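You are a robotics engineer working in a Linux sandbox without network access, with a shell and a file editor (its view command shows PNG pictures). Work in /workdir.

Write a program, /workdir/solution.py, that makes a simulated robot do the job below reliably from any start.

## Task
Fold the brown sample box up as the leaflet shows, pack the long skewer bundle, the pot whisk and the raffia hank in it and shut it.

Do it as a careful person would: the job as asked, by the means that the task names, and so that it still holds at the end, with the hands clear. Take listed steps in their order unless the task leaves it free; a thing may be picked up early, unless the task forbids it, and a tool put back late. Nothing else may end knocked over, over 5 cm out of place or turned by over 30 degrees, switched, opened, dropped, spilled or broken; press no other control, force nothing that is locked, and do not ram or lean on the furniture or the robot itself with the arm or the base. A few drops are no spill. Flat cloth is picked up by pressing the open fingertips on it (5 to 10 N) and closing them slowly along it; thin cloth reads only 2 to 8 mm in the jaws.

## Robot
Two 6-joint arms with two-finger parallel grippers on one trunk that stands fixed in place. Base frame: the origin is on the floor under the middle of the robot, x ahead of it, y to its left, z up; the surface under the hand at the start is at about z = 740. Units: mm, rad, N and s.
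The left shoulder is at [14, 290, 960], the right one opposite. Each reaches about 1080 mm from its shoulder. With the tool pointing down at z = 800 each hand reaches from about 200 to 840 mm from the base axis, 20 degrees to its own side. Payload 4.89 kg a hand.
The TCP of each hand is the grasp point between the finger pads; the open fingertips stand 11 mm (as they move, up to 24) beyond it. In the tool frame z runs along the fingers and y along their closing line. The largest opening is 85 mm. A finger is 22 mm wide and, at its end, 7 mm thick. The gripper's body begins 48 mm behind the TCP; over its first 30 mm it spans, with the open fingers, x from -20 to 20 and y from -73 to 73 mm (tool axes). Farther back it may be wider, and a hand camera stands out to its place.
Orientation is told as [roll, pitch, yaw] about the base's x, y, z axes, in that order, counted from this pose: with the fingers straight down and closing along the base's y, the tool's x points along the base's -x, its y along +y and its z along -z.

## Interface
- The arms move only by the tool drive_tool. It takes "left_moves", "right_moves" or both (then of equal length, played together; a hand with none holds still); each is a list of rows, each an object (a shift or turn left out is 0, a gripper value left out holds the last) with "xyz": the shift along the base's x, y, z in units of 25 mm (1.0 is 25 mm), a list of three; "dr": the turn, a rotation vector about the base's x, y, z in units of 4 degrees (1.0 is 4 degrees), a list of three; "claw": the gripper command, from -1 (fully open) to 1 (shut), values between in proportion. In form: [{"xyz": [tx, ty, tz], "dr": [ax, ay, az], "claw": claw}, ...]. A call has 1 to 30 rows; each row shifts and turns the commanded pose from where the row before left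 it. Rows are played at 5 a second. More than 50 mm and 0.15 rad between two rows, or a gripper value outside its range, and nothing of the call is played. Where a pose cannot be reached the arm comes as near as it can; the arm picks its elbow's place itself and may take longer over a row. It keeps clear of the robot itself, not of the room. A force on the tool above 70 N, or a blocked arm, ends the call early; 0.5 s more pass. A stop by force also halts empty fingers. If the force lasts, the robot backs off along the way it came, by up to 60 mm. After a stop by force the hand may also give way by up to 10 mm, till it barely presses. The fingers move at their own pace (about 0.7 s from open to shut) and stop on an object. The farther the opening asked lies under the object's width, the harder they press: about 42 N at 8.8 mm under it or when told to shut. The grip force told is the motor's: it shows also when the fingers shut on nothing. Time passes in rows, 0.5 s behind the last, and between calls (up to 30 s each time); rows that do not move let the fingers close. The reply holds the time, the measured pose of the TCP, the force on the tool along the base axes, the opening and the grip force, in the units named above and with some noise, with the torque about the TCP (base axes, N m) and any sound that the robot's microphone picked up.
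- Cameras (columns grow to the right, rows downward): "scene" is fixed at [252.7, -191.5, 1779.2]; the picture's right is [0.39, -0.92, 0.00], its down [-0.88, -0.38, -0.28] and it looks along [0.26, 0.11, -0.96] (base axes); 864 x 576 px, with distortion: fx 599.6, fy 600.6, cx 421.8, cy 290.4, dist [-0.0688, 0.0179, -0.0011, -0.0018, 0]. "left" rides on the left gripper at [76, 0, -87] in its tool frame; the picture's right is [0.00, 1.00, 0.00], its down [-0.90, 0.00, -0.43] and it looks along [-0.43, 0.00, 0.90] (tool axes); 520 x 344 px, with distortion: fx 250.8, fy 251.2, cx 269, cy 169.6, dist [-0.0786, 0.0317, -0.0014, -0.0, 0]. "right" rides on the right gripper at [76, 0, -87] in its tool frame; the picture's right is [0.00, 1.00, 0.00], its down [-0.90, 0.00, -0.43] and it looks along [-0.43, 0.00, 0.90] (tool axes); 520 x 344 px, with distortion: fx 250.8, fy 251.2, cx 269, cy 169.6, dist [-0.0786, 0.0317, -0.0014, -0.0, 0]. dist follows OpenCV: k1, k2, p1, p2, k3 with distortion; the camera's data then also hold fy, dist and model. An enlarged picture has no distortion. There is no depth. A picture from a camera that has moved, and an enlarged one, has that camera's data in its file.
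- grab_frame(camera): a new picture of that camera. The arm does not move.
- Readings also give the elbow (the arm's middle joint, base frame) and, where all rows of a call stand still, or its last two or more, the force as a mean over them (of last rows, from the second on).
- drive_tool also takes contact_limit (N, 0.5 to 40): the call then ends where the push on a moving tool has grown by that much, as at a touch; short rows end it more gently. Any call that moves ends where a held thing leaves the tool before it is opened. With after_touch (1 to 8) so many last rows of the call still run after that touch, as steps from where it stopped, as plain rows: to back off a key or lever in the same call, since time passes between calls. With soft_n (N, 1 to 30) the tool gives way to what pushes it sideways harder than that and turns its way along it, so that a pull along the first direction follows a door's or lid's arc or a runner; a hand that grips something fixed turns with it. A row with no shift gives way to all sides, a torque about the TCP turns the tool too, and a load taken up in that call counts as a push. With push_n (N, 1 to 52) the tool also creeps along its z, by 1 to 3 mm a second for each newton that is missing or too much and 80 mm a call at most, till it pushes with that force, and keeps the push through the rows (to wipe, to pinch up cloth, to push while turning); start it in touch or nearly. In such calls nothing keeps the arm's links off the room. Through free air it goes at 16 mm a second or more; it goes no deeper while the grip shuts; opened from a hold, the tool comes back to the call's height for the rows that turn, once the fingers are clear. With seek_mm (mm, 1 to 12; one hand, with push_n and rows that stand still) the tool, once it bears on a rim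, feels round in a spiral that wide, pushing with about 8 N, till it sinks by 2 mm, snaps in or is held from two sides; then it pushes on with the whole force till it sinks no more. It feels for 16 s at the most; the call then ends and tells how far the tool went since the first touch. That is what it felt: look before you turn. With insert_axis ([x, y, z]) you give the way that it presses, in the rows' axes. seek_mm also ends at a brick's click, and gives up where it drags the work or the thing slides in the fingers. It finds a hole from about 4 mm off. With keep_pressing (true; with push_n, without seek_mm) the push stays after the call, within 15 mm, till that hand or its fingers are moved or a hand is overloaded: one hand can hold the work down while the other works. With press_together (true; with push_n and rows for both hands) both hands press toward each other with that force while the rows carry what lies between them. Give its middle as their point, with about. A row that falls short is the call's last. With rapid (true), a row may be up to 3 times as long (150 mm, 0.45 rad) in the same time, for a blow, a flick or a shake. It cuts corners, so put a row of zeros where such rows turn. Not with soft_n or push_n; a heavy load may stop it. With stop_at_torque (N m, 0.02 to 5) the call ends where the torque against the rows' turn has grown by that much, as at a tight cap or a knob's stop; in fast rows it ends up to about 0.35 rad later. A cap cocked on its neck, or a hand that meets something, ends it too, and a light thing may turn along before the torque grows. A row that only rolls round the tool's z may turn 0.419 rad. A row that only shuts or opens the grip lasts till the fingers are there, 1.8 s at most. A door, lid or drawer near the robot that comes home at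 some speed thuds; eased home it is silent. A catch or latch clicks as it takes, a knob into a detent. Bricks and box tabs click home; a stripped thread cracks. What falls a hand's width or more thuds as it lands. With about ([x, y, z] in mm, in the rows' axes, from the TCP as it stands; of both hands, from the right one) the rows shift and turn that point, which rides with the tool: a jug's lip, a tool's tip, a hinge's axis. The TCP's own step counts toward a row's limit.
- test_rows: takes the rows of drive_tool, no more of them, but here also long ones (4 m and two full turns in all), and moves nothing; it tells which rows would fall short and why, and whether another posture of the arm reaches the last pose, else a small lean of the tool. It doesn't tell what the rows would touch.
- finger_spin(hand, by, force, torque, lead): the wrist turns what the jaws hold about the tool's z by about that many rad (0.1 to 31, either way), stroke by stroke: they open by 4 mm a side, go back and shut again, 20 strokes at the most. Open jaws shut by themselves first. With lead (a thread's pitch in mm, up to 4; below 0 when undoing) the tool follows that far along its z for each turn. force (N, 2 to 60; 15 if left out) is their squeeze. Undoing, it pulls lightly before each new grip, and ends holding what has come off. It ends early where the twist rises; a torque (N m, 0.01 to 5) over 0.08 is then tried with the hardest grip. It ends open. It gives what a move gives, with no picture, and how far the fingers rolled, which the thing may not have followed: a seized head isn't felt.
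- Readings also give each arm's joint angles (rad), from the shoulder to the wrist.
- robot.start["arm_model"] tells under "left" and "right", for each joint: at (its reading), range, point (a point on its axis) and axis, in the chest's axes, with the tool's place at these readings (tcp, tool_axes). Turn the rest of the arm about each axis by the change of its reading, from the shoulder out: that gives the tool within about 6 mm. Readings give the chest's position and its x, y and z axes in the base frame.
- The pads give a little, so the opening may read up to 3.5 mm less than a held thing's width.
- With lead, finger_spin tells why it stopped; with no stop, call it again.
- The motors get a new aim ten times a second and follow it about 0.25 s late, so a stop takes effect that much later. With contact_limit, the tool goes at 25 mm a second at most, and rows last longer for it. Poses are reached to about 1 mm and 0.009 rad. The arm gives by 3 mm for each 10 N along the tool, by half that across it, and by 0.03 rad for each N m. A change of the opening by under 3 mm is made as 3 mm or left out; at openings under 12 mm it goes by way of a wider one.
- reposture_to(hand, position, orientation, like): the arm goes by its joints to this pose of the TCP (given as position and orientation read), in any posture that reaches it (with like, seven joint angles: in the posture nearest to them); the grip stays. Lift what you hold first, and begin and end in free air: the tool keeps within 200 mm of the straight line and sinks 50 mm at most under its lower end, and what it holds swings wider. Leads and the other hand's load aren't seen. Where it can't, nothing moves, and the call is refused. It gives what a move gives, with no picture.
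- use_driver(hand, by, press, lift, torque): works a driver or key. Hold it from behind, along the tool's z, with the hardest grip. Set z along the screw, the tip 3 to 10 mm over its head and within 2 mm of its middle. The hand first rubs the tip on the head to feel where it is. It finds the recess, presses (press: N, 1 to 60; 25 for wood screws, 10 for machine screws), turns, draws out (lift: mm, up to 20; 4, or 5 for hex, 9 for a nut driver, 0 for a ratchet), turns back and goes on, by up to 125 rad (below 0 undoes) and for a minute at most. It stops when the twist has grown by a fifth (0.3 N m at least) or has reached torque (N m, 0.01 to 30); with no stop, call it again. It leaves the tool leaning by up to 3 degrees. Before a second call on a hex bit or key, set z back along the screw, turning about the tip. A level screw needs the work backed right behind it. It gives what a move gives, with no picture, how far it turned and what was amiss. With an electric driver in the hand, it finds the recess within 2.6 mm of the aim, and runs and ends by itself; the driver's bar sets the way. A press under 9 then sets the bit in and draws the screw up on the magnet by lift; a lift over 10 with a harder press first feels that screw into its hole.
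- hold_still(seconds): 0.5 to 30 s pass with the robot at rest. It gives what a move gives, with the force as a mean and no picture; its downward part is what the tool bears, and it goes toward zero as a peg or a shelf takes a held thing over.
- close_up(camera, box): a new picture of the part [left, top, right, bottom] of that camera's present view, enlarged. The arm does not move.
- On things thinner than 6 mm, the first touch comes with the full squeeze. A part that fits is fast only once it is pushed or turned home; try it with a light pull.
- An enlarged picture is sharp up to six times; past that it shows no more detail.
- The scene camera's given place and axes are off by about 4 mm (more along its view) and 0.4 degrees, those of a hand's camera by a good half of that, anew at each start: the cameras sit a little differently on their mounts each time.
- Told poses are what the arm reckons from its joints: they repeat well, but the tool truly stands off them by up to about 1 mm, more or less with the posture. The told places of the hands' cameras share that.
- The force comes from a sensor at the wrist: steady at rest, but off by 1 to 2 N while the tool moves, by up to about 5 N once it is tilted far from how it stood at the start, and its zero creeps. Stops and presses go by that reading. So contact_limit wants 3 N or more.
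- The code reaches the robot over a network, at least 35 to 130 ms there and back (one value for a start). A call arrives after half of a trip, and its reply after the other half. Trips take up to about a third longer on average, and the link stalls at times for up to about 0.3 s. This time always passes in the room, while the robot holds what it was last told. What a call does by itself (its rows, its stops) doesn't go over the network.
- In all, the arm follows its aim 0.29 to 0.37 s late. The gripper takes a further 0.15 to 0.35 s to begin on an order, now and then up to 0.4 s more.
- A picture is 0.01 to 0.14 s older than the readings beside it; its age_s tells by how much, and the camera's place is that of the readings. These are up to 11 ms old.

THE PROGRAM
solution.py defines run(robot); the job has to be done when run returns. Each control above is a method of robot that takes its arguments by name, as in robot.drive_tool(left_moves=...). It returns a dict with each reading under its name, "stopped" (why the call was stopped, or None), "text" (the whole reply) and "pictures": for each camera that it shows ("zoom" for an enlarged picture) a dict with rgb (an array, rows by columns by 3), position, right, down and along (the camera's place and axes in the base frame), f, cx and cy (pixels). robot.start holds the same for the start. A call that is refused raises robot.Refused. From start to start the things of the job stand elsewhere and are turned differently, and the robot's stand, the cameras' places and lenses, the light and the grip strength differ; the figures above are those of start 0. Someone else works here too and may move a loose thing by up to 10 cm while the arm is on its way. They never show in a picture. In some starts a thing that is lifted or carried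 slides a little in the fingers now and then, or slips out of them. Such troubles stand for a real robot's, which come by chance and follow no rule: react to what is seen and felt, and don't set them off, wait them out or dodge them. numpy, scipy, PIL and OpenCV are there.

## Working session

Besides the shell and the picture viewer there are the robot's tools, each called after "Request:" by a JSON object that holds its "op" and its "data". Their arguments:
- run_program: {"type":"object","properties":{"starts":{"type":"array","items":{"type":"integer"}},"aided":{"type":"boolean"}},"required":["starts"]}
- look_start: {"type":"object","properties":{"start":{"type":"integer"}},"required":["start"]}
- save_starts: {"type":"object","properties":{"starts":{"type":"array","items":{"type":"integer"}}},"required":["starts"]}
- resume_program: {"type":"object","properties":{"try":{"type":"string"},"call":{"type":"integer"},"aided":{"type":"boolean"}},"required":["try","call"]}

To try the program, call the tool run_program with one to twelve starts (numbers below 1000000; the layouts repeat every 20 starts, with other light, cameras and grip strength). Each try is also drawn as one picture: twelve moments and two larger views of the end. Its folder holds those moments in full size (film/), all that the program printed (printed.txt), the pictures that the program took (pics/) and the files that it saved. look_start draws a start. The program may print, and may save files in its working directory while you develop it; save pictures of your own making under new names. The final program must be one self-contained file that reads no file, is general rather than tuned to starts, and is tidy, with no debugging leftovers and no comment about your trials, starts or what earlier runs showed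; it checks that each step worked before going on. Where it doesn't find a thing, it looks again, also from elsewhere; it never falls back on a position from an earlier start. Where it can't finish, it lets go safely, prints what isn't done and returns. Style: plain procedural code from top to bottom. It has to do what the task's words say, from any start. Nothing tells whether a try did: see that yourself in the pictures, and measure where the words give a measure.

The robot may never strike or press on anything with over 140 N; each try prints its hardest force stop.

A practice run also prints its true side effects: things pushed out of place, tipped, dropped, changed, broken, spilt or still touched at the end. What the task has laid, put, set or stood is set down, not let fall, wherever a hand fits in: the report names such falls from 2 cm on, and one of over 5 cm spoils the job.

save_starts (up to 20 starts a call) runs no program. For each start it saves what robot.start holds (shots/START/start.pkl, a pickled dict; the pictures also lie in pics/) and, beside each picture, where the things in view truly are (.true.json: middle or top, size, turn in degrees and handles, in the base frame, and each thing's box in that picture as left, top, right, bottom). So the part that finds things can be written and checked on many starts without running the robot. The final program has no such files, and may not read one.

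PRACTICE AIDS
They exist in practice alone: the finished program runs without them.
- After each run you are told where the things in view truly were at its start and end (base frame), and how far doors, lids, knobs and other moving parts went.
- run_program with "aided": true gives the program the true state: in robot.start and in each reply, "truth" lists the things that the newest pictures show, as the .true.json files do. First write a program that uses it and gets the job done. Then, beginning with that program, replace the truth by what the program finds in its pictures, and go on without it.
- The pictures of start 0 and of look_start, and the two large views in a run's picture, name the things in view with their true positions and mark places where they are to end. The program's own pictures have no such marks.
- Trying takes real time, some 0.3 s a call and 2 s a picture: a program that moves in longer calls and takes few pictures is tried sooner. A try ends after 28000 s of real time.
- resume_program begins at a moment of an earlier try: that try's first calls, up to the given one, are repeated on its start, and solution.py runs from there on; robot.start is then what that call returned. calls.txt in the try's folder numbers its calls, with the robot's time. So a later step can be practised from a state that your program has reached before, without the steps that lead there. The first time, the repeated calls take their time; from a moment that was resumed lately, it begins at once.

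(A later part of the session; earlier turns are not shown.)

```bash
cd /workdir && sed -n 1,420p solution.py
```

```text
"""Fold the brown sample box, pack the three goods in it and shut it.

Lengths are in mm and angles in degrees. The box's own axes start on the table under the
middle of its base: u runs along its length, v toward the lid and z up.
A hand's pose is (place of the TCP, tool axes, opening).
"""
import math

import cv2
import numpy as np
from scipy.optimize import least_squares
from scipy.spatial.transform import Rotation

UP = np.array([0., 0., 1.])
TOOL_DOWN = np.diag([-1., 1., -1.])
SIDE = {'left': 1, 'right': -1}
OTHER = {'left': 'right', 'right': 'left'}
TABLE = 740.0
CARD = 3.0

# The flat blank. Each panel has its parent, a point on its crease, the way away from that
# crease, and its outline.
BASE = [(-111.5, -69), (111.5, -69), (111.5, 69), (-111.5, 69)]
PANELS = {
    'front wall': ('base', (0, -69), (0, -1), [(-113, -69), (113, -69), (113, -107.2), (-113, -107.2)]),
    'wall top': ('front wall', (0, -107.2), (0, -1), [(-109, -107.2), (109, -107.2), (109, -113.7), (-109, -113.7)]),
    'inner wall': ('wall top', (0, -113.7), (0, -1), [(-109, -113.7), (109, -113.7), (106, -150.5), (-106, -150.5)]),
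    'back wall': ('base', (0, 69), (0, 1), [(-113, 69), (113, 69), (113, 107.1), (-113, 107.1)]),
    'lid': ('back wall', (0, 107.1), (0, 1), [(-107, 107.1), (107, 107.1), (107, 235), (-107, 235)]),
    'flap': ('lid', (0, 235), (0, 1), [(-102, 235), (102, 235), (91, 265), (-91, 265)]),
}
END = {1: 'far', -1: 'near'}
for sign, end in END.items():
    for name, parent, crease, away, outline in (
            ('side', 'base', (111.5, 0), (1, 0), [(111.5, -66), (149.8, -66), (149.8, 66), (111.5, 66)]),
            ('front ear', end + ' side', (0, -65.8), (0, -1),
             [(114.3, -65.8), (147.8, -65.8), (147.8, -114.5), (114.3, -114.5)]),
            ('back ear', end + ' side', (0, 65.8), (0, 1),
             [(114.3, 65.8), (147.8, 65.8), (147.8, 91), (137.8, 111), (114.3, 111)]),
            ('wing', 'lid', (107, 0), (1, 0),
             [(107, 113), (113, 114), (120, 119.5), (127, 128.5), (137, 146), (137, 217), (107, 229)])):
        mirror = np.array([sign, 1])
        PANELS[f'{end} {name}'] = (parent, crease * mirror, away * mirror, outline * mirror)
PIECES = [('base', BASE)] + [(name, panel[3]) for name, panel in PANELS.items()] + [
    ('inner wall', [(44 * sign, -150.5), (79 * sign, -150.5), (78 * sign, -153.3), (45 * sign, -153.3)])
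    for sign in END]
SLABS = [(name, np.array([(u, v, z) for z in (0, CARD) for u, v in outline], float)) for name, outline in PIECES]

state = {}  # the robot, its last reply, the hands' commanded poses and what has been measured
box = {}    # the box's x, y and yaw, and how far each panel is folded


class Trouble(Exception):
    """A step could not be done."""


# ---------------------------------------------------------------- geometry

def unit(vector):
    return np.asarray(vector, float) / np.linalg.norm(vector)


def sin(angle):
    return math.sin(math.radians(angle))


def cos(angle):
    return math.cos(math.radians(angle))


def wrap(angle):
    return (angle + 180) % 360 - 180


def heading(vector):
    return math.degrees(math.atan2(vector[1], vector[0]))


def rot(axis, angle):
    return cv2.Rodrigues(unit(axis) * math.radians(angle))[0]


def along(u, v, z=0., pose=box):
    """A direction in the box's axes, in the base frame."""
    return rot(UP, pose['yaw']) @ np.array([u, v, z], float)


def at(u, v, z, pose=box):
    """A point in the box's axes, in the base frame."""
    return np.array([pose['x'], pose['y'], TABLE]) + along(u, v, z, pose)


def panel_frames(pose):
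    """The turn and shift that take each panel from the flat blank to where it is now."""
    frames = {'base': (rot(UP, pose['yaw']), at(0, 0, 0, pose))}
    for name, (parent, crease, away, _) in PANELS.items():
        turn, shift = frames[parent]
        fold = rot((away[1], -away[0], 0), pose[name])
        crease = np.array([*crease, CARD / 2])
        frames[name] = (turn @ fold, shift + turn @ (crease - fold @ crease))
    return frames


def upright(camera_heading):
    """Tool axes with the fingers down and the camera on that side of them."""
    return rot(UP, camera_heading - 180) @ TOOL_DOWN


def orient(camera, lean=(0, 0), pose=box):
    """Tool axes from the camera's side and the lean of the tool's top, both in the box's axes."""
    axes = upright(heading(along(*camera, pose=pose)))
    lean = along(*lean, pose=pose)
    return rot(np.cross(UP, lean), np.linalg.norm(lean)) @ axes if lean.any() else axes


def finger_reach(opening):
    """How far the fingertips stand beyond the TCP."""
    return math.sqrt(57.5 ** 2 - (opening / 2 - 5.5) ** 2) - 33


def tip(point, axes, opening=0., x=0., y=0.):
    """The pose that puts the fingertips' middle, or the spot x, y from it in tool axes, at the point."""
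    return point - axes @ np.array([x, y, finger_reach(opening)]), axes, opening


# ---------------------------------------------------------------- moving

def reading(hand, name):
    return np.array(state['reply'][f'{hand}_{name}'])


def measured(hand):
    axes = Rotation.from_euler('xyz', reading(hand, 'orientation')).as_matrix() @ TOOL_DOWN
    return reading(hand, 'position') + UP * state['rise'][hand], axes, state[hand][2]


def fingertips(hand):
    place, axes, opening = measured(hand)
    return place + axes[:, 2] * finger_reach(opening)


def pace(paths, step, turn):
    """Cut the hands' paths, which have equally many poses, into rows that each hand plays in time."""
    now = {hand: state[hand] for hand in paths}
    rows = []
    for goals in zip(*paths.values()):
        legs = {hand: (goal[0] - now[hand][0], Rotation.from_matrix(goal[1] @ now[hand][1].T).as_rotvec(),
                       goal[2] - now[hand][2]) for hand, goal in zip(paths, goals)}
        count = max(1, *(math.ceil(max(np.linalg.norm(shift) / step, np.linalg.norm(spin) / math.radians(turn)) - 1e-6)
                         for shift, spin, _ in legs.values()))
        for _ in range(count):
            row = {}
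            for hand, (shift, spin, widen) in legs.items():
                place, axes, opening = now[hand]
                now[hand] = (place + shift / count, cv2.Rodrigues(spin / count)[0] @ axes, opening + widen / count)
                row[hand] = ({'xyz': (shift / count / 25).tolist(), 'dr': (np.degrees(spin) / count / 4).tolist(),
                              'claw': float(np.clip(1 - now[hand][2] / 42.5, -1, 1))}, now[hand])
            rows.append(row)
    return rows


def drive(paths, step=45., turn=8.3, **options):
    """Play a list of poses for each hand named. Returns whether a touch ended it early."""
    rows = pace(paths, step, turn)
    for first in range(0, len(rows), 30):
        batch = rows[first:first + 30]
        moves = {hand + '_moves': [row[hand][0] for row in batch] for hand in paths}
        reply = state['reply'] = state['robot'].drive_tool(**moves, **options)
        state['clicks'] += sum(line.count('click') for line in reply['text'].splitlines() if line.startswith('heard'))
        state.update({hand: batch[-1][hand][1] for hand in paths})
        state.update({hand: measured(hand) for hand in paths if f'{hand} hand out of reach' in reply['text']})
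        if not reply['stopped']:
            continue
        state.update({hand: measured(hand) for hand in SIDE})
        if 'left the tool' in reply['stopped']:
            done = first + int(reply['stopped'].split('row ')[1].split()[0]) - 1
            rest = {hand: [row[hand][1] for row in rows[done:]] for hand in paths}
            return drive(rest, step * 1.01, turn * 1.01, **options)
        if 'contact_limit' in options:
            return True
        raise Trouble(reply['stopped'])
    return False


def move(hand, *poses, **options):
    return drive({hand: poses}, **options)


def shifted(hand, shift, opening=None):
    place, axes, now = state[hand]
    return place + shift, axes, now if opening is None else opening


def wrist_heading(hand, axes):
    """The side that the camera is on, counted through the middle of the wrist's range."""
    middle = 185 - 30 * SIDE[hand]
    tilt = np.cross(axes[:, 2], -UP)
    if tilt.any():
        axes = rot(tilt, math.degrees(math.atan2(np.linalg.norm(tilt), -axes[2, 2]))) @ axes
    return middle + wrap(heading(axes[:, 0]) - middle)


def way_over(hand, goal, height):
    """The poses that take a hand up, across with its fingertips at least that high, and down to the goal."""
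    place, axes, opening = state[hand]
    level = TABLE + height + finger_reach(0)
    start = place + UP * max(0, level - place[2])
    finish = goal[0] + UP * max(0, level - goal[0][2])
    first, last = wrist_heading(hand, axes), wrist_heading(hand, goal[1])
    half = upright((first + last) / 2) if abs(first - last) > 120 else \
        cv2.Rodrigues(cv2.Rodrigues(goal[1] @ axes.T)[0] / 2)[0] @ axes
    return [(start, axes, opening), ((start + finish) / 2, half, goal[2]), (finish, *goal[1:]), goal]


def arrived(hand, goal):
    place, axes, _ = measured(hand)
    return np.linalg.norm(place - goal[0]) < 2.5 and np.linalg.norm(axes - goal[1]) < 0.04


def travel(goals, height=90):
    """Take each hand named over the work to a goal in free air."""
    for _ in range(2):
        drive({hand: way_over(hand, goal, height) for hand, goal in goals.items()})
        if all(arrived(hand, goal) for hand, goal in goals.items()):
            return
        state.update({hand: measured(hand) for hand in goals})
    raise Trouble('a hand cannot get to where it is needed')


def own_side(hand):
    """The camera's side, in the box's axes, that keeps it away from the other hand."""
    return 0, SIDE[hand]


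def aside(hand):
    """A pose clear of the work, from which the hand's camera sees the box."""
    return tip(at(-10, 50 + 270 * SIDE[hand], 280), orient(own_side(hand)), 85.)


def height_of(hand):
    return fingertips(hand)[2] - TABLE


# ---------------------------------------------------------------- seeing the box

TABLE_COLOUR = np.array([86, 110, 138], np.float32)


def snap(camera):
    """A picture without distortion or colour cast, with its warmth: card is above 0 and the blue table below."""
    picture = state['robot'].grab_frame(camera=camera)['pictures'][camera]
    lens = np.array([[picture['f'], 0, picture['cx']], [0, picture.get('fy', picture['f']), picture['cy']], [0, 0, 1]])
    rgb = cv2.undistort(picture['rgb'].astype(np.float32), lens, np.array(picture.get('dist', np.zeros(5))))
    table = rgb[..., 2] > 1.1 * rgb[..., 0] + 3
    if table.mean() > 0.1:
        state['gain'][camera] = TABLE_COLOUR / np.median(rgb[table], axis=0)
    rgb *= state['gain'][camera]
    red, _, blue = cv2.split(cv2.GaussianBlur(rgb, (0, 0), 0.7))
    warmth = (red - blue) / (red + blue + 20)
    return {'camera': camera, 'rgb': rgb, 'lens': lens, 'position': np.array(picture['position']),
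            'axes': np.column_stack([picture['right'], picture['down'], picture['along']]),
            'warmth': warmth, 'excess': red - blue, 'card': (warmth > 0.11) * 1. - (warmth < -0.07)}


def project(view, points, mount=None):
    """Where points appear in a view. The mount is how the camera sits off its told place: shift and turn."""
    mount = state['mount'][view['camera']] if mount is None else mount
    seen = ((points - view['position']) @ view['axes'] - mount[:3]) @ cv2.Rodrigues(np.radians(mount[3:]))[0]
    seen = seen @ view['lens'].T
    return seen[..., :2] / np.maximum(seen[..., 2:], 1)


def sample(image, pixels):
    if not pixels.size:
        return np.zeros(pixels.shape[:-1])
    pixels = pixels.astype(np.float32)
    return cv2.remap(image.astype(np.float32), pixels[..., 0], pixels[..., 1], cv2.INTER_LINEAR)


def from_above(view, image, xs, ys, height=0.):
    """An image of a view laid on a level grid, with rows along x and columns along y."""
    x, y = np.meshgrid(xs, ys, indexing='ij')
    return sample(image, project(view, np.dstack([x, y, np.full(x.shape, TABLE + height)])))


def placed_slabs(pose):
    frames = panel_frames(pose)
    return [slab @ frames[name][0].T + frames[name][1] for name, slab in SLABS]


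def paint(shapes, size):
    """A mask of the convex hulls of the shapes."""
    mask = np.zeros(size, np.uint8)
    for shape in shapes:
        cv2.fillConvexPoly(mask, cv2.convexHull(np.rint(np.clip(shape, -5000, 5000) * 16).astype(np.int32)), 1, shift=4)
    return mask


def agreement(views, pose):
    """How much card, less how much table, the views show where the box would be in that pose."""
    slabs = placed_slabs(pose)
    return sum(view['card'][paint([project(view, slab) for slab in slabs], view['card'].shape) > 0].sum()
               for view in views)


def outline_points(view, pose):
    """Points on the box's outline in a view: their panels, places on the flat blank, pixels and outward normals."""
    shapes = [project(view, slab) for slab in placed_slabs(pose)]
    found = []
    for (name, slab), shape in zip(SLABS, shapes):
        hull = cv2.convexHull(shape.astype(np.float32), returnPoints=False).ravel()
        for a, b in zip(hull, np.roll(hull, -1)):
            edge = shape[b] - shape[a]
            count = min(int(np.linalg.norm(edge) / 4), 80)
            found += [(name, slab[a] + (slab[b] - slab[a]) * (i + 0.5) / count, unit((edge[1], -edge[0])))
                      for i in range(count)]
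    names, points, normals = (np.array(column) for column in zip(*found))
    pixels = project(view, carry_points(names, points, pose))
    free = 1 - paint(shapes, view['card'].shape)
    keep = sample(free, pixels[:, None] + normals[:, None] * np.array([2., 3.5, 5])[:, None]).min(1) > 0.9
    return names[keep], points[keep], pixels[keep], normals[keep]


def carry_points(names, points, pose):
    placed = np.empty_like(points)
    for name, (turn, shift) in panel_frames(pose).items():
        placed[names == name] = points[names == name] @ turn.T + shift
    return placed


def find_edges(view, pose, span):
    """Match the outline to the nearest change from card to table within span pixels of it."""
    names, points, pixels, normals = outline_points(view, pose)
    steps = np.arange(-span - 3, span + 3.1, 0.5)
    lines = pixels[:, None] + normals[:, None] * steps[:, None]
    warmth, excess = sample(view['warmth'], lines), sample(view['excess'], lines)
    inner, outer = warmth[:, :-12], warmth[:, 12:]
    drop = (excess[:, 4:-8] - excess[:, 8:-4]) * ((inner > 0.08) & (outer < -0.04))
    best = (drop * (1 - np.abs(steps[6:-6]) / (2 * span))).argmax(1)
    rows = np.arange(len(best))
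    window = excess[rows[:, None], best[:, None] + np.arange(13)]
    share = (window - window[:, -1:]) / np.maximum(window[:, :1] - window[:, -1:], 1)
    offset = steps[best] + 0.5 * (np.clip(share, -0.2, 1.2).sum(1) - 0.5)
    keep = drop[rows, best] > 8
    return names[keep], points[keep], (pixels + normals * offset[:, None])[keep], normals[keep]


def misses(view, edges, pose, mount=None):
    names, points, pixels, normals = edges
    return ((project(view, carry_points(names, points, pose), mount) - pixels) * normals).sum(1)


def fit(views, pose, spans=(12, 6, 3), panels=(), camera=None):
    """Fit the box's place, those panels' angles and that camera's mount to the outline in the views.

    Returns the pose and the share of its outline in view that matches.
    """
    keys = ['x', 'y', 'yaw', *panels]
    expected = np.array([pose[key] for key in keys] + [0.] * (6 if camera else 0))
    doubt = np.array([100, 100, 30] + [10] * len(panels) + ([4, 4, 4, 0.3, 0.3, 0.3] if camera else []))
    values = expected
    for span in spans:
        matches = [find_edges(view, pose, span) for view in views]

        def residuals(values):
            trial = dict(pose, **dict(zip(keys, values)))
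            gaps = np.concatenate([misses(view, edges, trial, values[-6:] if camera else None)
                                   for view, edges in zip(views, matches)])
            softened = np.sign(gaps) * np.sqrt(np.log1p((gaps * 5 / span) ** 2))
            return np.concatenate([softened / 3, (values - expected) / doubt])

        values = least_squares(residuals, values, x_scale=doubt, ftol=1e-4).x
        pose = dict(pose, **dict(zip(keys, values)))
        if camera:
            state['mount'][camera] = values[-6:]
    right = wrong = 0
    for view in views:
        _, _, pixels, normals = outline_points(view, pose)
        inner, outer = sample(view['warmth'], pixels[:, None] + normals[:, None] * np.array([[-2.5], [2.5]])).T
        right += ((inner > 0.08) & (outer < -0.04)).sum()
        wrong += ((inner < -0.07) | (outer > 0.11)).sum()
    return pose, right / max(80, right + wrong)


def search(views, pose, turn):
    """Where the box lies, turned by at most that much from the pose: the best match of the table that it would hide."""
    cell, half = 4, 72
    xs, ys = np.arange(-100, 1100, cell), np.arange(-650, 850, cell)
    card = np.clip(sum(from_above(view, view['card'], xs, ys, CARD) for view in views), -1, 1)
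    eye = views[0]['position']
    best = (-np.inf, None)
    for yaw in pose['yaw'] + np.arange(-turn, turn, 3):
        rays = [slab - eye for slab in placed_slabs(dict(pose, yaw=yaw))]
        hidden = [eye + ray * (TABLE + CARD - eye[2]) / ray[:, 2:] - at(0, 0, 0, pose) for ray in rays]
        inside = paint([shape[:, 1::-1] / cell + half for shape in hidden], (2 * half + 1, 2 * half + 1))
        ring = cv2.dilate(inside, np.ones((9, 9), np.uint8)) - inside
        shape = (inside / inside.sum() - ring / ring.sum()).astype(np.float32)
        _, score, _, (column, row) = cv2.minMaxLoc(cv2.matchTemplate(card, shape, cv2.TM_CCORR))
        if score > best[0]:
            best = (score, dict(pose, x=xs[row + half], y=ys[column + half], yaw=wrap(yaw)))
    return best[1]


def camera_at(place, camera_heading, opening=85.):
    """The upright pose that puts a hand's camera there."""
    axes = upright(camera_heading)
    return place - axes @ np.array([76, 0, -87]), axes, opening


def locate(views, guesses=({},)):
    """Bring the box up to date from the views, trying each guess at its angles. Returns whether it was found."""
    def settle(pose):
        for spans in ((12, 6), (6, 3, 3)):
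            pose = max((dict(pose, **guess) for guess in guesses), key=lambda trial: agreement(views, trial))
            pose, share = fit(views, pose, spans, list(guesses[0]))
        return share, pose

    share, pose = settle(box)
    if share < 0.9:
        share, pose = max((share, pose), settle(search(views, search(views, box, 60), 15)), key=lambda pair: pair[0])
```

```bash
cd /workdir && sed -n 420,800p solution.py
```

```text
        share, pose = max((share, pose), settle(search(views, search(views, box, 60), 15)), key=lambda pair: pair[0])
    if share > 0.7:
        box.update(pose)
    return share > 0.7


def look(hand, v=0, guesses=({},), back=110):
    """Look at the part of the box around v from that far toward the hand's own side, and from elsewhere if need be."""
    for u, height in ((0, 380), (-50, 460), (40, 520)):
        goal = camera_at(at(u, v + back * SIDE[hand], height), heading(along(0, back * SIDE[hand])))
        move(hand, *way_over(hand, goal, 90))
        if locate([snap(hand)], guesses):
            return
    raise Trouble('the box cannot be made out')


def watch(hand, guesses=({},)):
    """Check on the box from where the hand is, and from elsewhere if it cannot be made out."""
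    if not locate([snap(hand)]):
        look(hand, 0, guesses, 300)


def hover(hand, pose, guesses=({},)):
    """Take a hand to a pose that depends on where the box is, and follow up if the other hand sees it elsewhere."""
    for _ in range(3):
        goal = pose()
        travel({hand: goal, OTHER[hand]: aside(OTHER[hand])})
        watch(OTHER[hand], guesses)
        if np.linalg.norm(pose()[0] - goal[0]) < 10:
            return
    raise Trouble('the box does not lie still')


# ---------------------------------------------------------------- laying the blank square

PIVOT = (0, 56)  # the blank turns in the least room about this point
CELL = 4
MAP_X, MAP_Y = np.arange(100, 1000, CELL), np.arange(-600, 760, CELL)
# A shut fingertip's place in a corner of the blank's outline, and the way out of that corner.
FRONT_CORNER, BACK_NOTCH = np.array([(121.5, -122), (9, -9)]), np.array([(136.8, 118.5), (17, 9)])
CAGES = [(FRONT_CORNER, BACK_NOTCH * (-1, 1)), (FRONT_CORNER * (-1, 1), BACK_NOTCH), (BACK_NOTCH, BACK_NOTCH * (-1, 1))]


def high_pose(hand):
    return camera_at(np.array([470, 100 + 340 * SIDE[hand], TABLE + 560]), 90 * SIDE[hand])


def survey():
    """Find the blank, and from its look on three sides of each hand work out how that hand's camera sits."""
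    for _ in range(3):
        travel({hand: high_pose(hand) for hand in SIDE})
        views = {hand: [snap(hand)] for hand in SIDE}
        for hand, side in SIDE.items():
            for x, y, camera_heading in ((330, 100 + 60 * side, 180), (450, 100 - 110 * side, -90 * side)):
                travel({hand: camera_at(np.array([x, y, TABLE + 400]), camera_heading)})
                views[hand].append(snap(hand))
            travel({hand: high_pose(hand)})
        rough = search(views['left'] + views['right'], box, 180)
        fits = [fit(views[hand], rough, (12, 8, 5, 3, 3), camera=hand) for hand in SIDE]
        if min(share for _, share in fits) > 0.6:
            box.update(fits[0][0])
            return map_room(views['left'] + views['right'])
    raise Trouble('the flat box cannot be found')


def map_room(views):
    """For each place on the table, how far it is to the nearest thing other than the blank."""
    blue = sum(from_above(view, view['warmth'] < -0.04, MAP_X, MAP_Y) for view in views) > 0.5
    blank = paint([(slab[:, 1::-1] - (MAP_Y[0], MAP_X[0])) / CELL for slab in placed_slabs(box)], blue.shape)
    free = cv2.morphologyEx(blue | cv2.dilate(blank, np.ones((3, 3))), cv2.MORPH_CLOSE, np.ones((3, 3)))
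    front_edge = np.median(blue[:, np.abs(MAP_Y - 200) < 300].argmax(0))
    free[:int(front_edge) + 6] = 1
    free[MAP_X < 175] = 0
    return cv2.distanceTransform(free, cv2.DIST_L2, 5) * CELL


def room_at(room, point):
    return room[np.abs(MAP_X - point[0]).argmin(), np.abs(MAP_Y - point[1]).argmin()]


def feel_table(hand):
    """Touch the blank, and from then on count that hand's heights from the table as felt."""
    axes = upright(180)
    travel({hand: tip(at(0, 0, 25), axes)})
    if not move(hand, tip(at(0, 0, -20), axes), step=2, contact_limit=4):
        raise Trouble('the table cannot be felt')
    state['rise'][hand] += CARD - height_of(hand)
    state[hand] = measured(hand)
    travel({hand: high_pose(hand)})


def berth(spot, yaw):
    """The blank's pose with its pivot on the spot; when nearly square, no nearer than the arms can work."""
    offset = rot(UP, yaw) @ np.array([*PIVOT, 0])
    x = np.interp(abs(wrap(yaw)), (10, 35), (max(spot[0], 470), spot[0]))
    return dict(box, x=x - offset[0], y=spot[1] - offset[1], yaw=yaw)


def choose_cage(room):
    """The two corners that the hands can best get at, with their cameras' sides, and how far they can turn."""
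    options = []
    for cage in CAGES:
        corners = dict(zip(SIDE, sorted(cage, key=lambda corner: -at(*corner[0], 0)[1])))
        line = heading(at(*corners['left'][0], 0) - at(*corners['right'][0], 0)) - 90
        turn = np.clip(wrap(-box['yaw']), -75 - line, 28 - line)
        clearance = min(room_at(room, at(*corner.sum(0), 0)) for corner in cage)
        if -84 < line < 33 and clearance > 20:
            sides = {hand: 1 if abs(wrap(box['yaw'] + turn / 2 - 185 + 30 * SIDE[hand])) < 90 else -1 for hand in SIDE}
            cost = abs(wrap(box['yaw'] + turn)) + 0.1 * abs(line + 25) - 0.2 * min(clearance, 60)
            options.append((cost, corners, sides, turn))
    if not options:
        raise Trouble('there is no room for the fingers beside the flat box')
    return min(options, key=lambda option: option[0])[1:]


def skim(hand, point):
    """The point at a height where a fingertip pushes the card's edge. Near its foot an arm is too stiff to rub."""
    return point + UP * np.interp(np.hypot(point[0] - 60, point[1] - 420 * SIDE[hand]), (330, 380), (0.9, 0.1))


def turn_blank(room, spot):
    """Take the blank between two shut fingertips and turn it on the spot as far toward square as they can."""
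    corners, sides, turn = choose_cage(room)

    def cage(out, z=0, pose=box):
        return {hand: tip(skim(hand, at(*(corner[0] + out * corner[1]), z, pose)), orient((sides[hand], 0), pose=pose))
                for hand, corner in corners.items()}

    def play(cages, **options):
        return drive({hand: [poses[hand] for poses in cages] for hand in SIDE}, **options)

    before = at(0, 0, 0)
    travel(cage(1, 200))
    if not locate([snap(hand) for hand in SIDE]) or np.linalg.norm(at(0, 0, 0) - before) > 10:
        return
    play([cage(1, 12)], step=30)
    if not play([cage(1)], step=2, contact_limit=25) and max(height_of(hand) for hand in SIDE) < 2:
        stroke = [berth(spot, box['yaw'] + angle) for angle in np.linspace(0, turn, int(abs(turn) / 6) + 2)]
        cages = [cage(0)] + [cage(0, 0, pose) for pose in stroke] + [cage(0.5, 2, stroke[-1])]
        if not play(cages, step=4, turn=2.5, contact_limit=25):
            box.update(stroke[-1])
    drive({hand: [shifted(hand, UP * 15), shifted(hand, UP * 200)] for hand in SIDE})


def drag_blank(shift):
    """Press on the base and slide the blank along. The fingertips slip on it by a sixth of their way."""
    start, axes = at(0, 0, 0) - shift / 10, upright(-90)
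    travel({'right': tip(start + UP * 15, axes)})
    move('right', tip(start - UP * 3, axes), step=2.5, contact_limit=25)
    if height_of('right') > 1.5:
        move('right', shifted('right', shift * 1.18), step=10)
        box.update(x=box['x'] + shift[0], y=box['y'] + shift[1])
    move('right', shifted('right', UP * 20), step=6)


def lay_square():
    """Bring the blank to open table, with its length straight ahead and its lid to the left."""
    room = survey()
    for hand in SIDE:
        feel_table(hand)
    x, y = np.meshgrid(MAP_X, MAP_Y, indexing='ij')
    merit = np.minimum(room, 255) - 0.1 * np.hypot(x - 520, y - 206) - 1000 * ((x > 520) | (np.abs(y - 230) > 70))
    spot = x.flat[merit.argmax()], y.flat[merit.argmax()]
    for _ in range(14):
        shift = at(*PIVOT, 0, berth(spot, box['yaw'])) - at(*PIVOT, 0)
        square = abs(wrap(box['yaw'])) < 3
        if np.linalg.norm(shift) > (10 if square else 30):
            drag_blank(shift)
        elif not square:
            turn_blank(room, spot)
        else:
            state['berth'] = at(0, 0, 0)
            return
        travel({hand: high_pose(hand) for hand in SIDE})
        if not locate([snap(hand) for hand in SIDE]):
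            room = survey()
    raise Trouble('the flat box cannot be laid square')


# ---------------------------------------------------------------- folding

def resting(point, axes):
    """The pose of a shut, leaning hand whose fingertips' lowest corner is level with the point."""
    return tip(point + UP * (10.5 * abs(axes[2, 0]) + 6 * abs(axes[2, 1])), axes)


def keep_pressing(hand, force):
    """Press down until the hand is next moved. A loaded arm tends forward, so it draws back a little as it presses."""
    rows = [{}] * 4 + [{'xyz': [-force / 2400, 0, 0]}] * 4 + [{}] * 3
    state['reply'] = state['robot'].drive_tool(**{hand + '_moves': rows}, push_n=force, insert_axis=[0, 0, -1],
                                               keep_pressing=True)
    state[hand] = measured(hand)
    if reading(hand, 'contact_force')[2] < force / 2:
        raise Trouble('the box cannot be held down')


def hold_down(hand, u, v, force, guesses=({},)):
    """Pin the card to the table there, leaning away from the other hand. A box that has strayed is drawn back first."""
    def pose(z=50):
        return resting(at(u, v, z), orient(own_side(hand), (0, 28 * SIDE[hand])))

    hover(hand, pose, guesses)
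    if np.linalg.norm(state['berth'] - at(0, 0, 0)) > 35:
        travel({'left': aside('left')})
        drag_blank(state['berth'] - at(0, 0, 0))
        hover(hand, pose, guesses)
    move(hand, pose(CARD), step=5, contact_limit=8)
    if height_of(hand) > 14:
        raise Trouble('something is in the way of the holding hand')
    keep_pressing(hand, force)


def let_go(hand):
    move(hand, shifted(hand, UP * 30), step=6)
    state[hand] = measured(hand)


def pad_poses(crease, away, camera):
    """Poses for the pad of the open hand's outer finger, by its way inward from a crease and its height."""
    axes = orient(camera, 5 * np.array(away))
    outer = np.sign(axes[:, 1] @ along(*away))

    def pad(inward, z, opening=70.):
        return tip(at(*(crease - inward * np.array(away)), z), axes, opening, y=outer * opening / 2)
    return pad


def prise(hand, pad, length, angle):
    """Push on the edge of a flat panel and take it up in an arc, so that it stays off the table."""
    def edge(a, push):
        return pad(push - length * cos(a), length * sin(a) - 1.5)

    travel({hand: pad(-length - 7, 8)})
    unloaded = reading(hand, 'contact_force')
    move(hand, edge(0, -6), edge(0, 11), step=3)
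    felt = (unloaded - reading(hand, 'contact_force')) @ unit(pad(1, 0)[0] - pad(0, 0)[0])
    push = 11 + np.clip((20 - felt) / 1.8, -4, 4)
    move(hand, *[edge(a, push) for a in np.linspace(0, angle, 6)], step=3)
    move(hand, edge(angle - 8, 2), edge(angle / 2, -5), pad(-length - 7, 6), step=6)


def fold_over(hand, pad, length, radius, top, press, dwell):
    """Get the pad under a raised panel, fold it over to the top angle and keep it there for dwell rows."""
    def edge(a, push, below):
        return pad(push - length * cos(a), max(1, length * sin(a) - 1.5 - below))

    def face(a, push=0):
        return pad(-radius * cos(a) - (1.5 - push) * sin(a), 1.5 + radius * sin(a) - (1.5 - push) * cos(a), 30.)

    move(hand, edge(0, -3, 0), edge(0, 8, 0), *[edge(a, 8, 4.5) for a in np.linspace(12, 45, 5)],
         edge(60, 6, 6), edge(75, 6, 6), step=4)
    arc = np.linspace(90, top, int((top - 90) / 15) + 2)
    move(hand, face(80, 3), *[face(a, np.interp(a, (top - 30, top), (3, press))) for a in arc],
         *[face(top, press)] * dwell, step=5)
    move(hand, *[face(a) for a in arc[::-1]], face(55, -3), pad(-length * cos(55) - 6, length + 15, 30.), step=12)


def fold_up(hand, name, crease, length, least, passes, guesses, back=110):
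    """Fold a panel until it stays up by the least angle. Card springs back, so each pass (top angle, press, dwell)
    goes well beyond it."""
    away = PANELS[name][2]
    passes = list(passes)
    look(hand, crease[1], guesses, back)
    for _ in range(4):
        if box[name] >= least:
            break
        pad = pad_poses(crease, away, own_side(hand) if away[0] else (-1, 0))
        if box[name] < 12:
            prise(hand, pad, length, 45)
        else:
            travel({hand: pad(-length - 7, 6)})
        if box[name] > least - 15 and len(passes) > 1:
            passes.pop(0)
        fold_over(hand, pad, length, 0.79 * length, *passes[0])
        look(hand, crease[1], guesses, back)
    if box[name] < least:
        raise Trouble(f'the {name} does not stay up')
    let_go(OTHER[hand])


def fold_side(sign):
    end = END[sign]
    guesses = [{f'{end} side': a, f'{end} front ear': ears, f'{end} back ear': ears}
               for a in range(0, 110, 5) for ears in (0, -20, -40) if a > 60 or not ears]
    hold_down('right', -45 * sign, -8, 42, guesses)
    fold_up('left', f'{end} side', (111.5 * sign, 0), 38.3, 84, [(162, 12, 12), (162, 12, 3)], guesses)


def fold_ear(hand, sign, which):
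    """Sweep an ear round with the inner finger, and pinch it to its wall so that it stays turned in."""
    name = f'{END[sign]} {which} ear'
    facing = PANELS[name][2][1]
    for _ in range(3):
        if box[name] > 45:
            break
        axes = orient(own_side(hand))
        inner = np.sign(axes[:, 1] @ along(-sign, 0))

        def pad(inward, behind, opening, z=13):
            return tip(at(sign * (111.5 - inward), facing * (65.8 - behind), z), axes, opening, y=inner * opening / 2)

        travel({hand: pad(-42, 4, 16)})
        move(hand, pad(-34, -16, 20), pad(-20, -30, 34), pad(-6, -33, 46), pad(10, -30, 50), pad(22, -20, 40),
             pad(26, -8, 33), pad(26, 0, 31), step=7)
        move(hand, pad(25, 10, 27), pad(20, 22, 22), pad(12, 26, 14), pad(5.5, 26, 7), step=3)
        move(hand, pad(14, 26, 16), pad(22, 20, 24), pad(26, 8, 28), pad(26, -8, 31), pad(26, -18, 34), step=5)
        move(hand, pad(26, -18, 34, 55), step=10)
        look(hand, 60 * facing, [{name: a} for a in (90, 30, 0, -20, -40)])
    if box[name] < 45:
        raise Trouble(f'the {name} does not stay in')
    box[name] = 90.


def fold_ears(hand, which):
    hold_down(OTHER[hand], 0, 18 - 36 * SIDE[hand], 25)
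    look(hand)
    for sign in END:
        fold_ear(hand, sign, which)
    let_go(OTHER[hand])


def roll_front():
    """Lift the front wall upright and bend its top in, after which both stay half folded."""
    pad = pad_poses((0, -69), (0, -1), (-1, 0))

    def ramp(v, z, lean, opening=70.):
        return tip(at(0, v, z), orient((-1, 0), (0, -lean)), opening, y=-opening / 2)

    def arc(a, lean, opening=70.):
        return ramp(-69 - 68 * cos(a), 1.5 + 68 * sin(a), lean, opening)

    def over(a, radius=31):
        return pad(1.5 + radius * sin(a) - 1.5 * cos(a), 39.7 + radius * cos(a) + 1.5 * sin(a), 30.)

    travel({'right': ramp(-164, 14, 44)})
    move('right', ramp(-162, 6, 44), ramp(-145, 6, 44), arc(10, 44), arc(25, 44), step=5)
    move('right', arc(40, 40), arc(55, 32, 60), arc(70, 24, 50), arc(85, 14, 40), arc(100, 5, 30), step=7)
    move('right', *[over(a) for a in (40, 65, 90, 105)], *[over(120)] * 22, step=4)
    move('right', over(90), over(60, 33), over(30, 40), pad(-25, 95, 30.), step=10)


def tuck_front():
    """With one finger on the front wall, swing the inner wall down with the other till its tabs find the slots."""
    def span(outer, inner):
        gap = np.subtract(inner, outer)
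        opening = np.linalg.norm(gap)
        return tip(at(-61, *outer), orient((-1, 0), (0, -heading(gap))), opening, y=-opening / 2)

    def squeeze(v, z, lean, opening, asked):
        return *tip(at(-61, v, z), orient((-1, 0), (0, lean)), opening, y=opening / 2)[:2], asked

    travel({'right': span((-140, 60), (-110, 89))})
    move('right', span((-135, 34), (-105, 65)), step=20)
    move('right', span((-100, 35), (-68, 67)), span((-71, 32), (-38.5, 62.5)), span((-70.5, 31), (-33.5, 53)),
         span((-70, 28), (-30.5, 38.2)), span((-70, 23), (-32, 26)), span((-70, 16), (-37, 16)),
         span((-70, 10), (-45, 10)), step=3, turn=5)
    for stage in ((-44, 6, 0, 28, 28), (-46, 5, 8, 27, 27), (-55, 5, 12, 22, 0), (-61, 6, 12, 16, 0),
                  (-62, 8, 6, 12, 0), (-62, 9, 0, 10, 0)):
        move('right', *[squeeze(*stage)] * 2, step=3)
    if reading('right', 'opening') > 10:  # the creases give way to a weak grip only slowly
        move('right', *[squeeze(-64, 9, 0, 10, 0)] * 25)
    move('right', *[squeeze(-62, -7, 0, 10, 0)] * 2, step=3)
    move('right', *[shifted('right', 0, 30.)] * 3)
    move('right', shifted('right', UP * 65), step=10)


def press_front():
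    """Press the front wall's top down, which drives the tabs home."""
    axes = orient((-1, 0))
    travel({'right': tip(at(-20, -64, 50), axes)})
    move('right', *[tip(at(-20, -64, 27.5), axes)] * 3, step=2)
    move('right', tip(at(-20, -64, 60), axes), step=8)


def fold_front():
    """Raise the front wall and roll it over the ears. It is locked when both tabs have been heard to click."""
    names = 'front wall', 'wall top', 'inner wall'
    guesses = [dict(zip(names, (wall, top, inner))) for wall in (90, 52, 0, 15, 30, 42, 62, 72)
               for top in (56, 0, 20, 40) for inner in (0, 30, 65) if top > 20 or not inner]
    hold_down('left', 0, 54, 42, guesses)
    look('right', -40, guesses, 220)
```

```bash
cd /workdir && sed -n 800,1160p solution.py
```

```text
    look('right', -40, guesses, 220)
    pressed = False
    for _ in range(12):
        wall, top = box['front wall'], box['wall top'] + box['inner wall']
        pressed = wall >= 78 and not pressed
        if wall < 78:
            state['clicks'] = 0
        if pressed:
            press_front()
        elif wall + top < 10:
            prise('right', pad_poses((0, -107.2), (0, -1), (-1, 0)), 43.3, 55)
        elif wall < 35 or top < 38:
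            roll_front()
        else:
            tuck_front()
        look('right', -40, guesses, 220 if wall + top < 10 else 20)
        if box['front wall'] >= 78:
            box.update(dict.fromkeys(names, 90.))
            look('right', -40, back=20)
            if pressed and state['clicks'] >= 2:
                return let_go('left')
    raise Trouble('the front wall is not locked')


def fold_wing(hand, sign):
    """Turn a wing a little past square, so that it will pass inside the side wall. The lid can be held while flat."""
    name = f'{END[sign]} wing'
    hold_down(OTHER[hand], -62 * sign, 175 - 20 * SIDE[hand], 42)
    fold_up(hand, name, (107 * sign, 181), 30, 91, [(164, 3, 15), (168, 5, 15)],
            [{name: a} for a in range(0, 110, 5)], 150 - 40 * SIDE[hand])


def fold_flap():
    """Leave the flap short of square, so that its spring later holds the lid shut."""
    hold_down('right', 0, 128, 42)
    fold_up('left', 'flap', (0, 235), 30, 71, [(138, 1.5, 15), (143, 1.5, 15), (148, 1.5, 15)],
            [{'flap': a} for a in range(0, 110, 5)], -90)


def lid_point(wall, lid, radius):
    """The v and z of a point that far out on the lid, with the back wall and the lid at those angles."""
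    return (69 + 38.2 * cos(wall) + radius * cos(wall + lid), 1.5 + 38.2 * sin(wall) + radius * sin(wall + lid))


def behind_lid(wall, lid, radius, push=0.):
    """The pose that lays the left hand's shut fingertips against the lid's outer face."""
    axes = orient((0, 1), (0, np.interp(wall + lid, (60, 120), (45, 26))))
    outward = along(0, sin(wall + lid), -cos(wall + lid))
    return tip(at(0, *lid_point(wall, lid, radius)) + outward * (1.5 - push), axes,
               x=-10.5 * np.clip(8 * outward @ axes[:, 0], -1, 1))


def lift_by_flap():
    """Lift the lid by its flap, after which the back wall keeps it far enough up for a finger to get under it."""
    def grip(wall, beyond, opening):
        v, z = lid_point(wall, 0, 128)
        slope = wall + min(box['flap'], 80)
        axes = orient((-1, 0), (0, 90 - slope + wall / 8))
        return tip(at(0, v + beyond * cos(slope), z + beyond * sin(slope)), axes, opening)

    travel({'left': grip(0, 45, 30.)})
    move('left', grip(0, 12, 30.), *[grip(0, 12, 0.)] * 6, step=8)
    if reading('left', 'opening') > 1.5:
        move('left', *[grip(a, 12, 0.) for a in (10, 20, 30, 40, 50, 58, 58, 58, 58, 40, 28)], step=15)
        move('left', grip(28, 12, 30.), grip(28, 14, 30.), grip(28, 50, 30.), step=8)
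    else:
        move('left', grip(0, 12, 30.), grip(0, 45, 30.), step=8)


def push_back_wall_up():
    """Come behind the lid and push it on until the back wall stands upright."""
    wall = min(box['back wall'], 70)
    lid = max(box['back wall'] + box['lid'] - wall, 0)
    walls = np.linspace(wall + 5, 90, 6)
    clear = max(wall - 10, 7)
    travel({'left': behind_lid(clear, lid, 165)}, 215)
    move('left', behind_lid(clear, lid, 113),
         *[behind_lid(a, lid, np.interp(a, (45, 90), (113, 62)), 1) for a in walls], step=10)


def raise_back():
    guesses = [{'back wall': a, 'lid': 0} for a in range(0, 70, 4)]
    hold_down('right', 0, -18, 25, guesses)
    look('left', 150, guesses)
    for _ in range(5):
        if box['back wall'] > 30:
            return let_go('right')
        if box['back wall'] < 10:
            lift_by_flap()
        else:
            push_back_wall_up()
            way_back = (76, 78), (60, 95), (45, 113), (28, 113), (28, 165)
            move('left', *[behind_lid(a, 0, radius) for a, radius in way_back], step=12)
        travel({'left': shifted('left', UP * 130)})
        look('left', 150, guesses)
    raise Trouble('the back wall does not come up')


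# ---------------------------------------------------------------- packing

# For each of the goods: its width where it is gripped, its lane in the box (v), and its coloured stretches
# (from, to, width) along its length. The first colour tells it from everything else.
GOODS = {
    'skewer bundle': (23, -35.5, {'red': [(-55, -43, 22), (-6, 6, 22), (43, 55, 22)], 'straw': [(-80, 80, 23)]}),
    'pot whisk': (22, 4, {'blue': [(-73, -35, 18)], 'straw': [(-35, 20, 19), (20, 73, 28)],
                          'streaky': [(-35, 20, 19), (20, 73, 28)]}),
    'raffia hank': (28, 39.5, {'yellow': [(-70, -17, 28), (17, 70, 28)]}),
}
CARRY = 54  # the fingertips' height at which the goods just clear the walls


def colours(view):
    """How much each pixel of a view looks like each of the goods' colours, from 0 to 1."""
    def ramp(values, low, high):
        return np.clip((values - low) / (high - low), 0, 1)

    red, green, blue = cv2.split(cv2.GaussianBlur(view['rgb'], (0, 0), 0.7))
    total = red + green + blue + 20
    rosy, golden = (red - green) / total, (green - blue) / total
    grain = cv2.GaussianBlur(np.abs(total / cv2.medianBlur(total, 5) - 1), (0, 0), 2)
    straw = ramp(golden, 0.02, 0.05) * ramp(np.abs(rosy - golden + 0.01), 0.07, 0.03)
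    return {'red': ramp(rosy - golden, 0.14, 0.2), 'yellow': ramp(golden - rosy, 0.06, 0.12),
            'blue': ramp(-golden, 0.088, 0.11), 'straw': straw, 'streaky': straw * ramp(grain, 0.01, 0.03)}


def stencil(stretches, angle, cell, against):
    """Weights that count a colour for the stretches, turned by the angle, and against the strip around them."""
    grid = np.arange(-(90 // cell), 90 // cell + 1) * cell
    x, y = np.meshgrid(grid, grid, indexing='ij')
    length, across = x * cos(angle) + y * sin(angle), y * cos(angle) - x * sin(angle)
    beyond = np.min([np.maximum(np.abs(length - (start + end) / 2) - (end - start) / 2, np.abs(across) - width / 2)
                     for start, end, width in stretches], axis=0)
    inside = np.clip(0.5 - beyond / cell, 0, 1)
    around = np.clip(0.5 - (np.abs(beyond - 6) - 4) / cell, 0, 1)
    return (inside / inside.sum() - against * around / around.sum()).astype(np.float32)


def spot_good(view, name, place, reach, height=19.):
    """The place and heading of one of the goods, if the view shows it within reach of the place."""
    images, pattern = colours(view), GOODS[name][2]
    angles = np.arange(0, 360, 5)
    for cell in (3, 1):
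        offsets = np.arange(-((reach + 90) // cell), (reach + 90) // cell + 1) * cell
        maps = {colour: from_above(view, images[colour], place[0] + offsets, place[1] + offsets, height)
                for colour in pattern}
        found = []
        for angle in angles:
            key, *others = [cv2.matchTemplate(maps[colour], stencil(pattern[colour], angle, cell, against),
                                              cv2.TM_CCORR).clip(0) for colour, against in zip(pattern, (3, 1, 1))]
            _, score, _, (column, row) = cv2.minMaxLoc(key * (1 + sum(others)))
            found.append((score, key[row, column], angle, row + 90 // cell, column + 90 // cell))
        _, certainty, angle, row, column = max(found)
        place = np.array([place[0] + offsets[row], place[1] + offsets[column], TABLE])
        angles, reach = angle + np.arange(-6, 7), 8
    return (place, angle) if certainty > 0.4 else None


def in_box_axes(point):
    return rot(UP, -box['yaw']) @ (point - at(0, 0, 0))


def in_lane(name, spot):
    u, v, _ = in_box_axes(spot[0])
    return abs(u) < 22 and -18 < v - GOODS[name][1] < 10 and abs(wrap(2 * (spot[1] - box['yaw']))) < 20


def seek_good(name):
    """Look for one of the goods from one place after another."""
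    for x, y, height in ((310, -270, 480), (330, -30, 480), (450, -450, 420), (480, -150, 400), (350, -250, 330)):
        travel({'right': camera_at(np.array([x, y, TABLE + height]), 180)})
        spot = spot_good(snap('right'), name, (x + 200, y), 330)
        if spot:
            return spot
    raise Trouble(f'the {name} cannot be found')


def holding(name):
    return abs(reading('right', 'opening') - GOODS[name][0]) < 11 and reading('right', 'finger_force') > 10


def pick(name, spot):
    """Line up over one of the goods, look again and lift it. Returns whether it is in the fingers."""
    def above(z, opening):
        return tip(spot[0] + UP * z, upright(195 + wrap(2 * (spot[1] - 195)) / 2), opening)

    for _ in range(3):
        before = above(170, 85.)
        travel({'right': before})
        spot = spot_good(snap('right'), name, spot[0], 120)
        if not spot:
            return False
        if np.linalg.norm(above(170, 85.)[0] - before[0]) < 15:
            break
    width = GOODS[name][0]
    opening = width + (8 if np.all(np.abs(in_box_axes(spot[0])[:2]) < (110, 66)) else 24)
    travel({'right': above(70, opening)})
    move('right', above(7, opening), step=5, contact_limit=8)
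    grip = *above(max(7, height_of('right')), width)[:2], 0.
    move('right', *[grip] * 7)
    if not holding(name):
        move('right', *[shifted('right', 0, opening)] * 3)
    move('right', shifted('right', UP * (CARRY - 7)), step=10)
    return holding(name)


def set_down(name, place, axes, highest=20):
    """Lower what is held until it rests and let it go, unless it rests on something high. Returns whether it did."""
    move('right', tip(place + UP * 2, axes), step=4, contact_limit=8)
    if holding(name) and height_of('right') > highest:
        move('right', tip(place + UP * CARRY, axes), step=10)
        return False
    move('right', *[shifted('right', UP, GOODS[name][0] + 5)] * 5)
    move('right', shifted('right', UP * 60), step=12)
    return True


def put_in(name):
    """Carry what is held to its lane, allowing for how it sits in the fingers. If there is no room, take it back."""
    def lane(u=0.):
        return at(u, GOODS[name][1], 0)

    home, home_axes = fingertips('right') * (1, 1, 0) + UP * TABLE, state['right'][1]
    for _ in range(2):
        watch('left')
        move('right', tip(lane() + UP * CARRY, orient((-1, 0))), step=20, turn=6)
    if not holding(name):
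        return
    spot = spot_good(snap('right'), name, lane(), 21, CARRY + 15)
    for u in (-in_box_axes(spot[0])[0] if spot else 0, 0, -20, 20):
        move('right', tip(lane(u) + UP * CARRY, orient((-1, 0))), step=10)
        if set_down(name, lane(u), orient((-1, 0))):
            return
    move('right', shifted('right', UP * 35), tip(home + UP * (CARRY + 35), home_axes), step=20, turn=6)
    set_down(name, home, home_axes, 60)


def pack():
    """Lay the goods side by side in the box, in their order, until one look shows each in its lane."""
    for _ in range(12):
        hover('right', lambda: tip(at(0, 0, 190), orient((-1, 0)), 85.))
        view = snap('right')
        spots = {name: spot_good(view, name, at(0, 0, 0), 130) for name in GOODS}
        left_out = [name for name, spot in spots.items() if not (spot and in_lane(name, spot))]
        if not left_out:
            return
        name = left_out[0]
        if pick(name, spots[name] or seek_good(name)):
            put_in(name)
    raise Trouble('the goods do not all lie in the box')


# ---------------------------------------------------------------- shutting

def shoehorn(lean, z):
    """The right hand on the front wall's top, leaning out: it holds the box, and the flap slides in along it."""
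    return tip(at(0, -59, z), orient((0, -1), (0, -lean)), x=-10.5)


def swing_lid(guesses):
    """Swing the lid down till the flap meets the shoehorn, rock that upright to turn the flap in, and swing on."""
    def swing(angles, limit):
        return move('left', *[behind_lid(90, a, 62, 1) for a in angles], step=5, contact_limit=limit)

    hover('right', lambda: shoehorn(18, 60), guesses)
    move('right', shoehorn(18, 45), step=3)
    keep_pressing('right', 20)
    if abs(height_of('right') - 41) > 6:
        raise Trouble('the guiding hand has missed the front wall')
    push_back_wall_up()
    swing([a for a in (15, 30, 45, 53) if a > box['lid']] + [60], 14)
    move('right', shoehorn(5, 43), turn=1.5, push_n=20, insert_axis=[0, 0, -1], keep_pressing=True)
    if swing((66, 72, 78, 86), 30):
        raise Trouble('the lid catches on its way down')
    move('right', shifted('right', UP * 12), shifted('right', along(0, -25, 22)), step=4)
    state['right'] = measured('right')
    travel({'right': aside('right')})


def shut_lid():
    guesses = [{'back wall': wall, 'lid': lid} for wall, lids in ((88, (92, 84, 76, 66, 55)), (65, (0, 25, 45, 65)),
                                                                   (50, (0, 25, 40, 52)), (36, (0,))) for lid in lids]
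    for _ in range(4):
        if box['back wall'] + box['lid'] < 160:
            swing_lid(guesses)
        else:
            hover('left', lambda: behind_lid(90, 60, 62), guesses)
        move('left', *[behind_lid(90, 92, 62, 4)] * 15, step=5)
        went_home = height_of('left') < 44
        move('left', shifted('left', UP * 30), step=5)
        look('left', 0, guesses, 300)
        if went_home and box['back wall'] > 80 and box['back wall'] + box['lid'] > 173:
            return
    raise Trouble('the lid does not stay shut')


# ---------------------------------------------------------------- the job

STEPS = (
    ('lay the flat box square', lay_square),
    ('fold up the far side', fold_side, 1),
    ('fold up the near side', fold_side, -1),
    ('turn in the front ears', fold_ears, 'right', 'front'),
    ('fold and lock the front wall', fold_front),
    ('turn in the back ears', fold_ears, 'left', 'back'),
    ('fold the far wing', fold_wing, 'left', 1),
    ('fold the near wing', fold_wing, 'right', -1),
    ('fold the flap', fold_flap),
    ('raise the back wall', raise_back),
    ('pack the goods', pack),
    ('shut the lid', shut_lid),
)


def begin(robot):
    state.update(robot=robot, reply=robot.start, clicks=0, rise=dict.fromkeys(SIDE, 0.),
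                 mount=dict.fromkeys(SIDE, np.zeros(6)), gain=dict.fromkeys(SIDE, 1.))
    box.update(dict.fromkeys(PANELS, 0.), x=0., y=0., yaw=0.)
    for hand in SIDE:
        state[hand] = (None, None, min(85., float(reading(hand, 'opening'))))
        state[hand] = measured(hand)


def withdraw():
    """Set down and let go of whatever is held, and take both hands up out of the work."""
    for hand in SIDE:
        try:
            opening = float(reading(hand, 'opening'))
            if opening > 1.5 and reading(hand, 'finger_force') > 10:
                if opening > 12:
                    move(hand, shifted(hand, UP * (5 - height_of(hand))), step=4, contact_limit=6)
                move(hand, *[shifted(hand, 0, min(85., opening + 10))] * 5)
            move(hand, shifted(hand, UP * max(30, 230 - height_of(hand))), step=12)
        except (Trouble, state['robot'].Refused) as trouble:
            print(f'The {hand} hand was stopped on its way up: {trouble}')
        state[hand] = measured(hand)


def attempt(what, step, *arguments):
    """Do a step, and begin it afresh if it goes wrong. Returns whether it is done."""
    for _ in range(3):
        try:
            step(*arguments)
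            return True
        except (Trouble, state['robot'].Refused) as trouble:
            print(f'Could not {what}: {trouble}')
            withdraw()
    return False


def run(robot):
    begin(robot)
    for index, step in enumerate(STEPS):
        if not attempt(*step):
            print('Not done: ' + '; '.join(what for what, *_ in STEPS[index:]) + '.')
            return
    print('The box is folded, packed and shut.')
```

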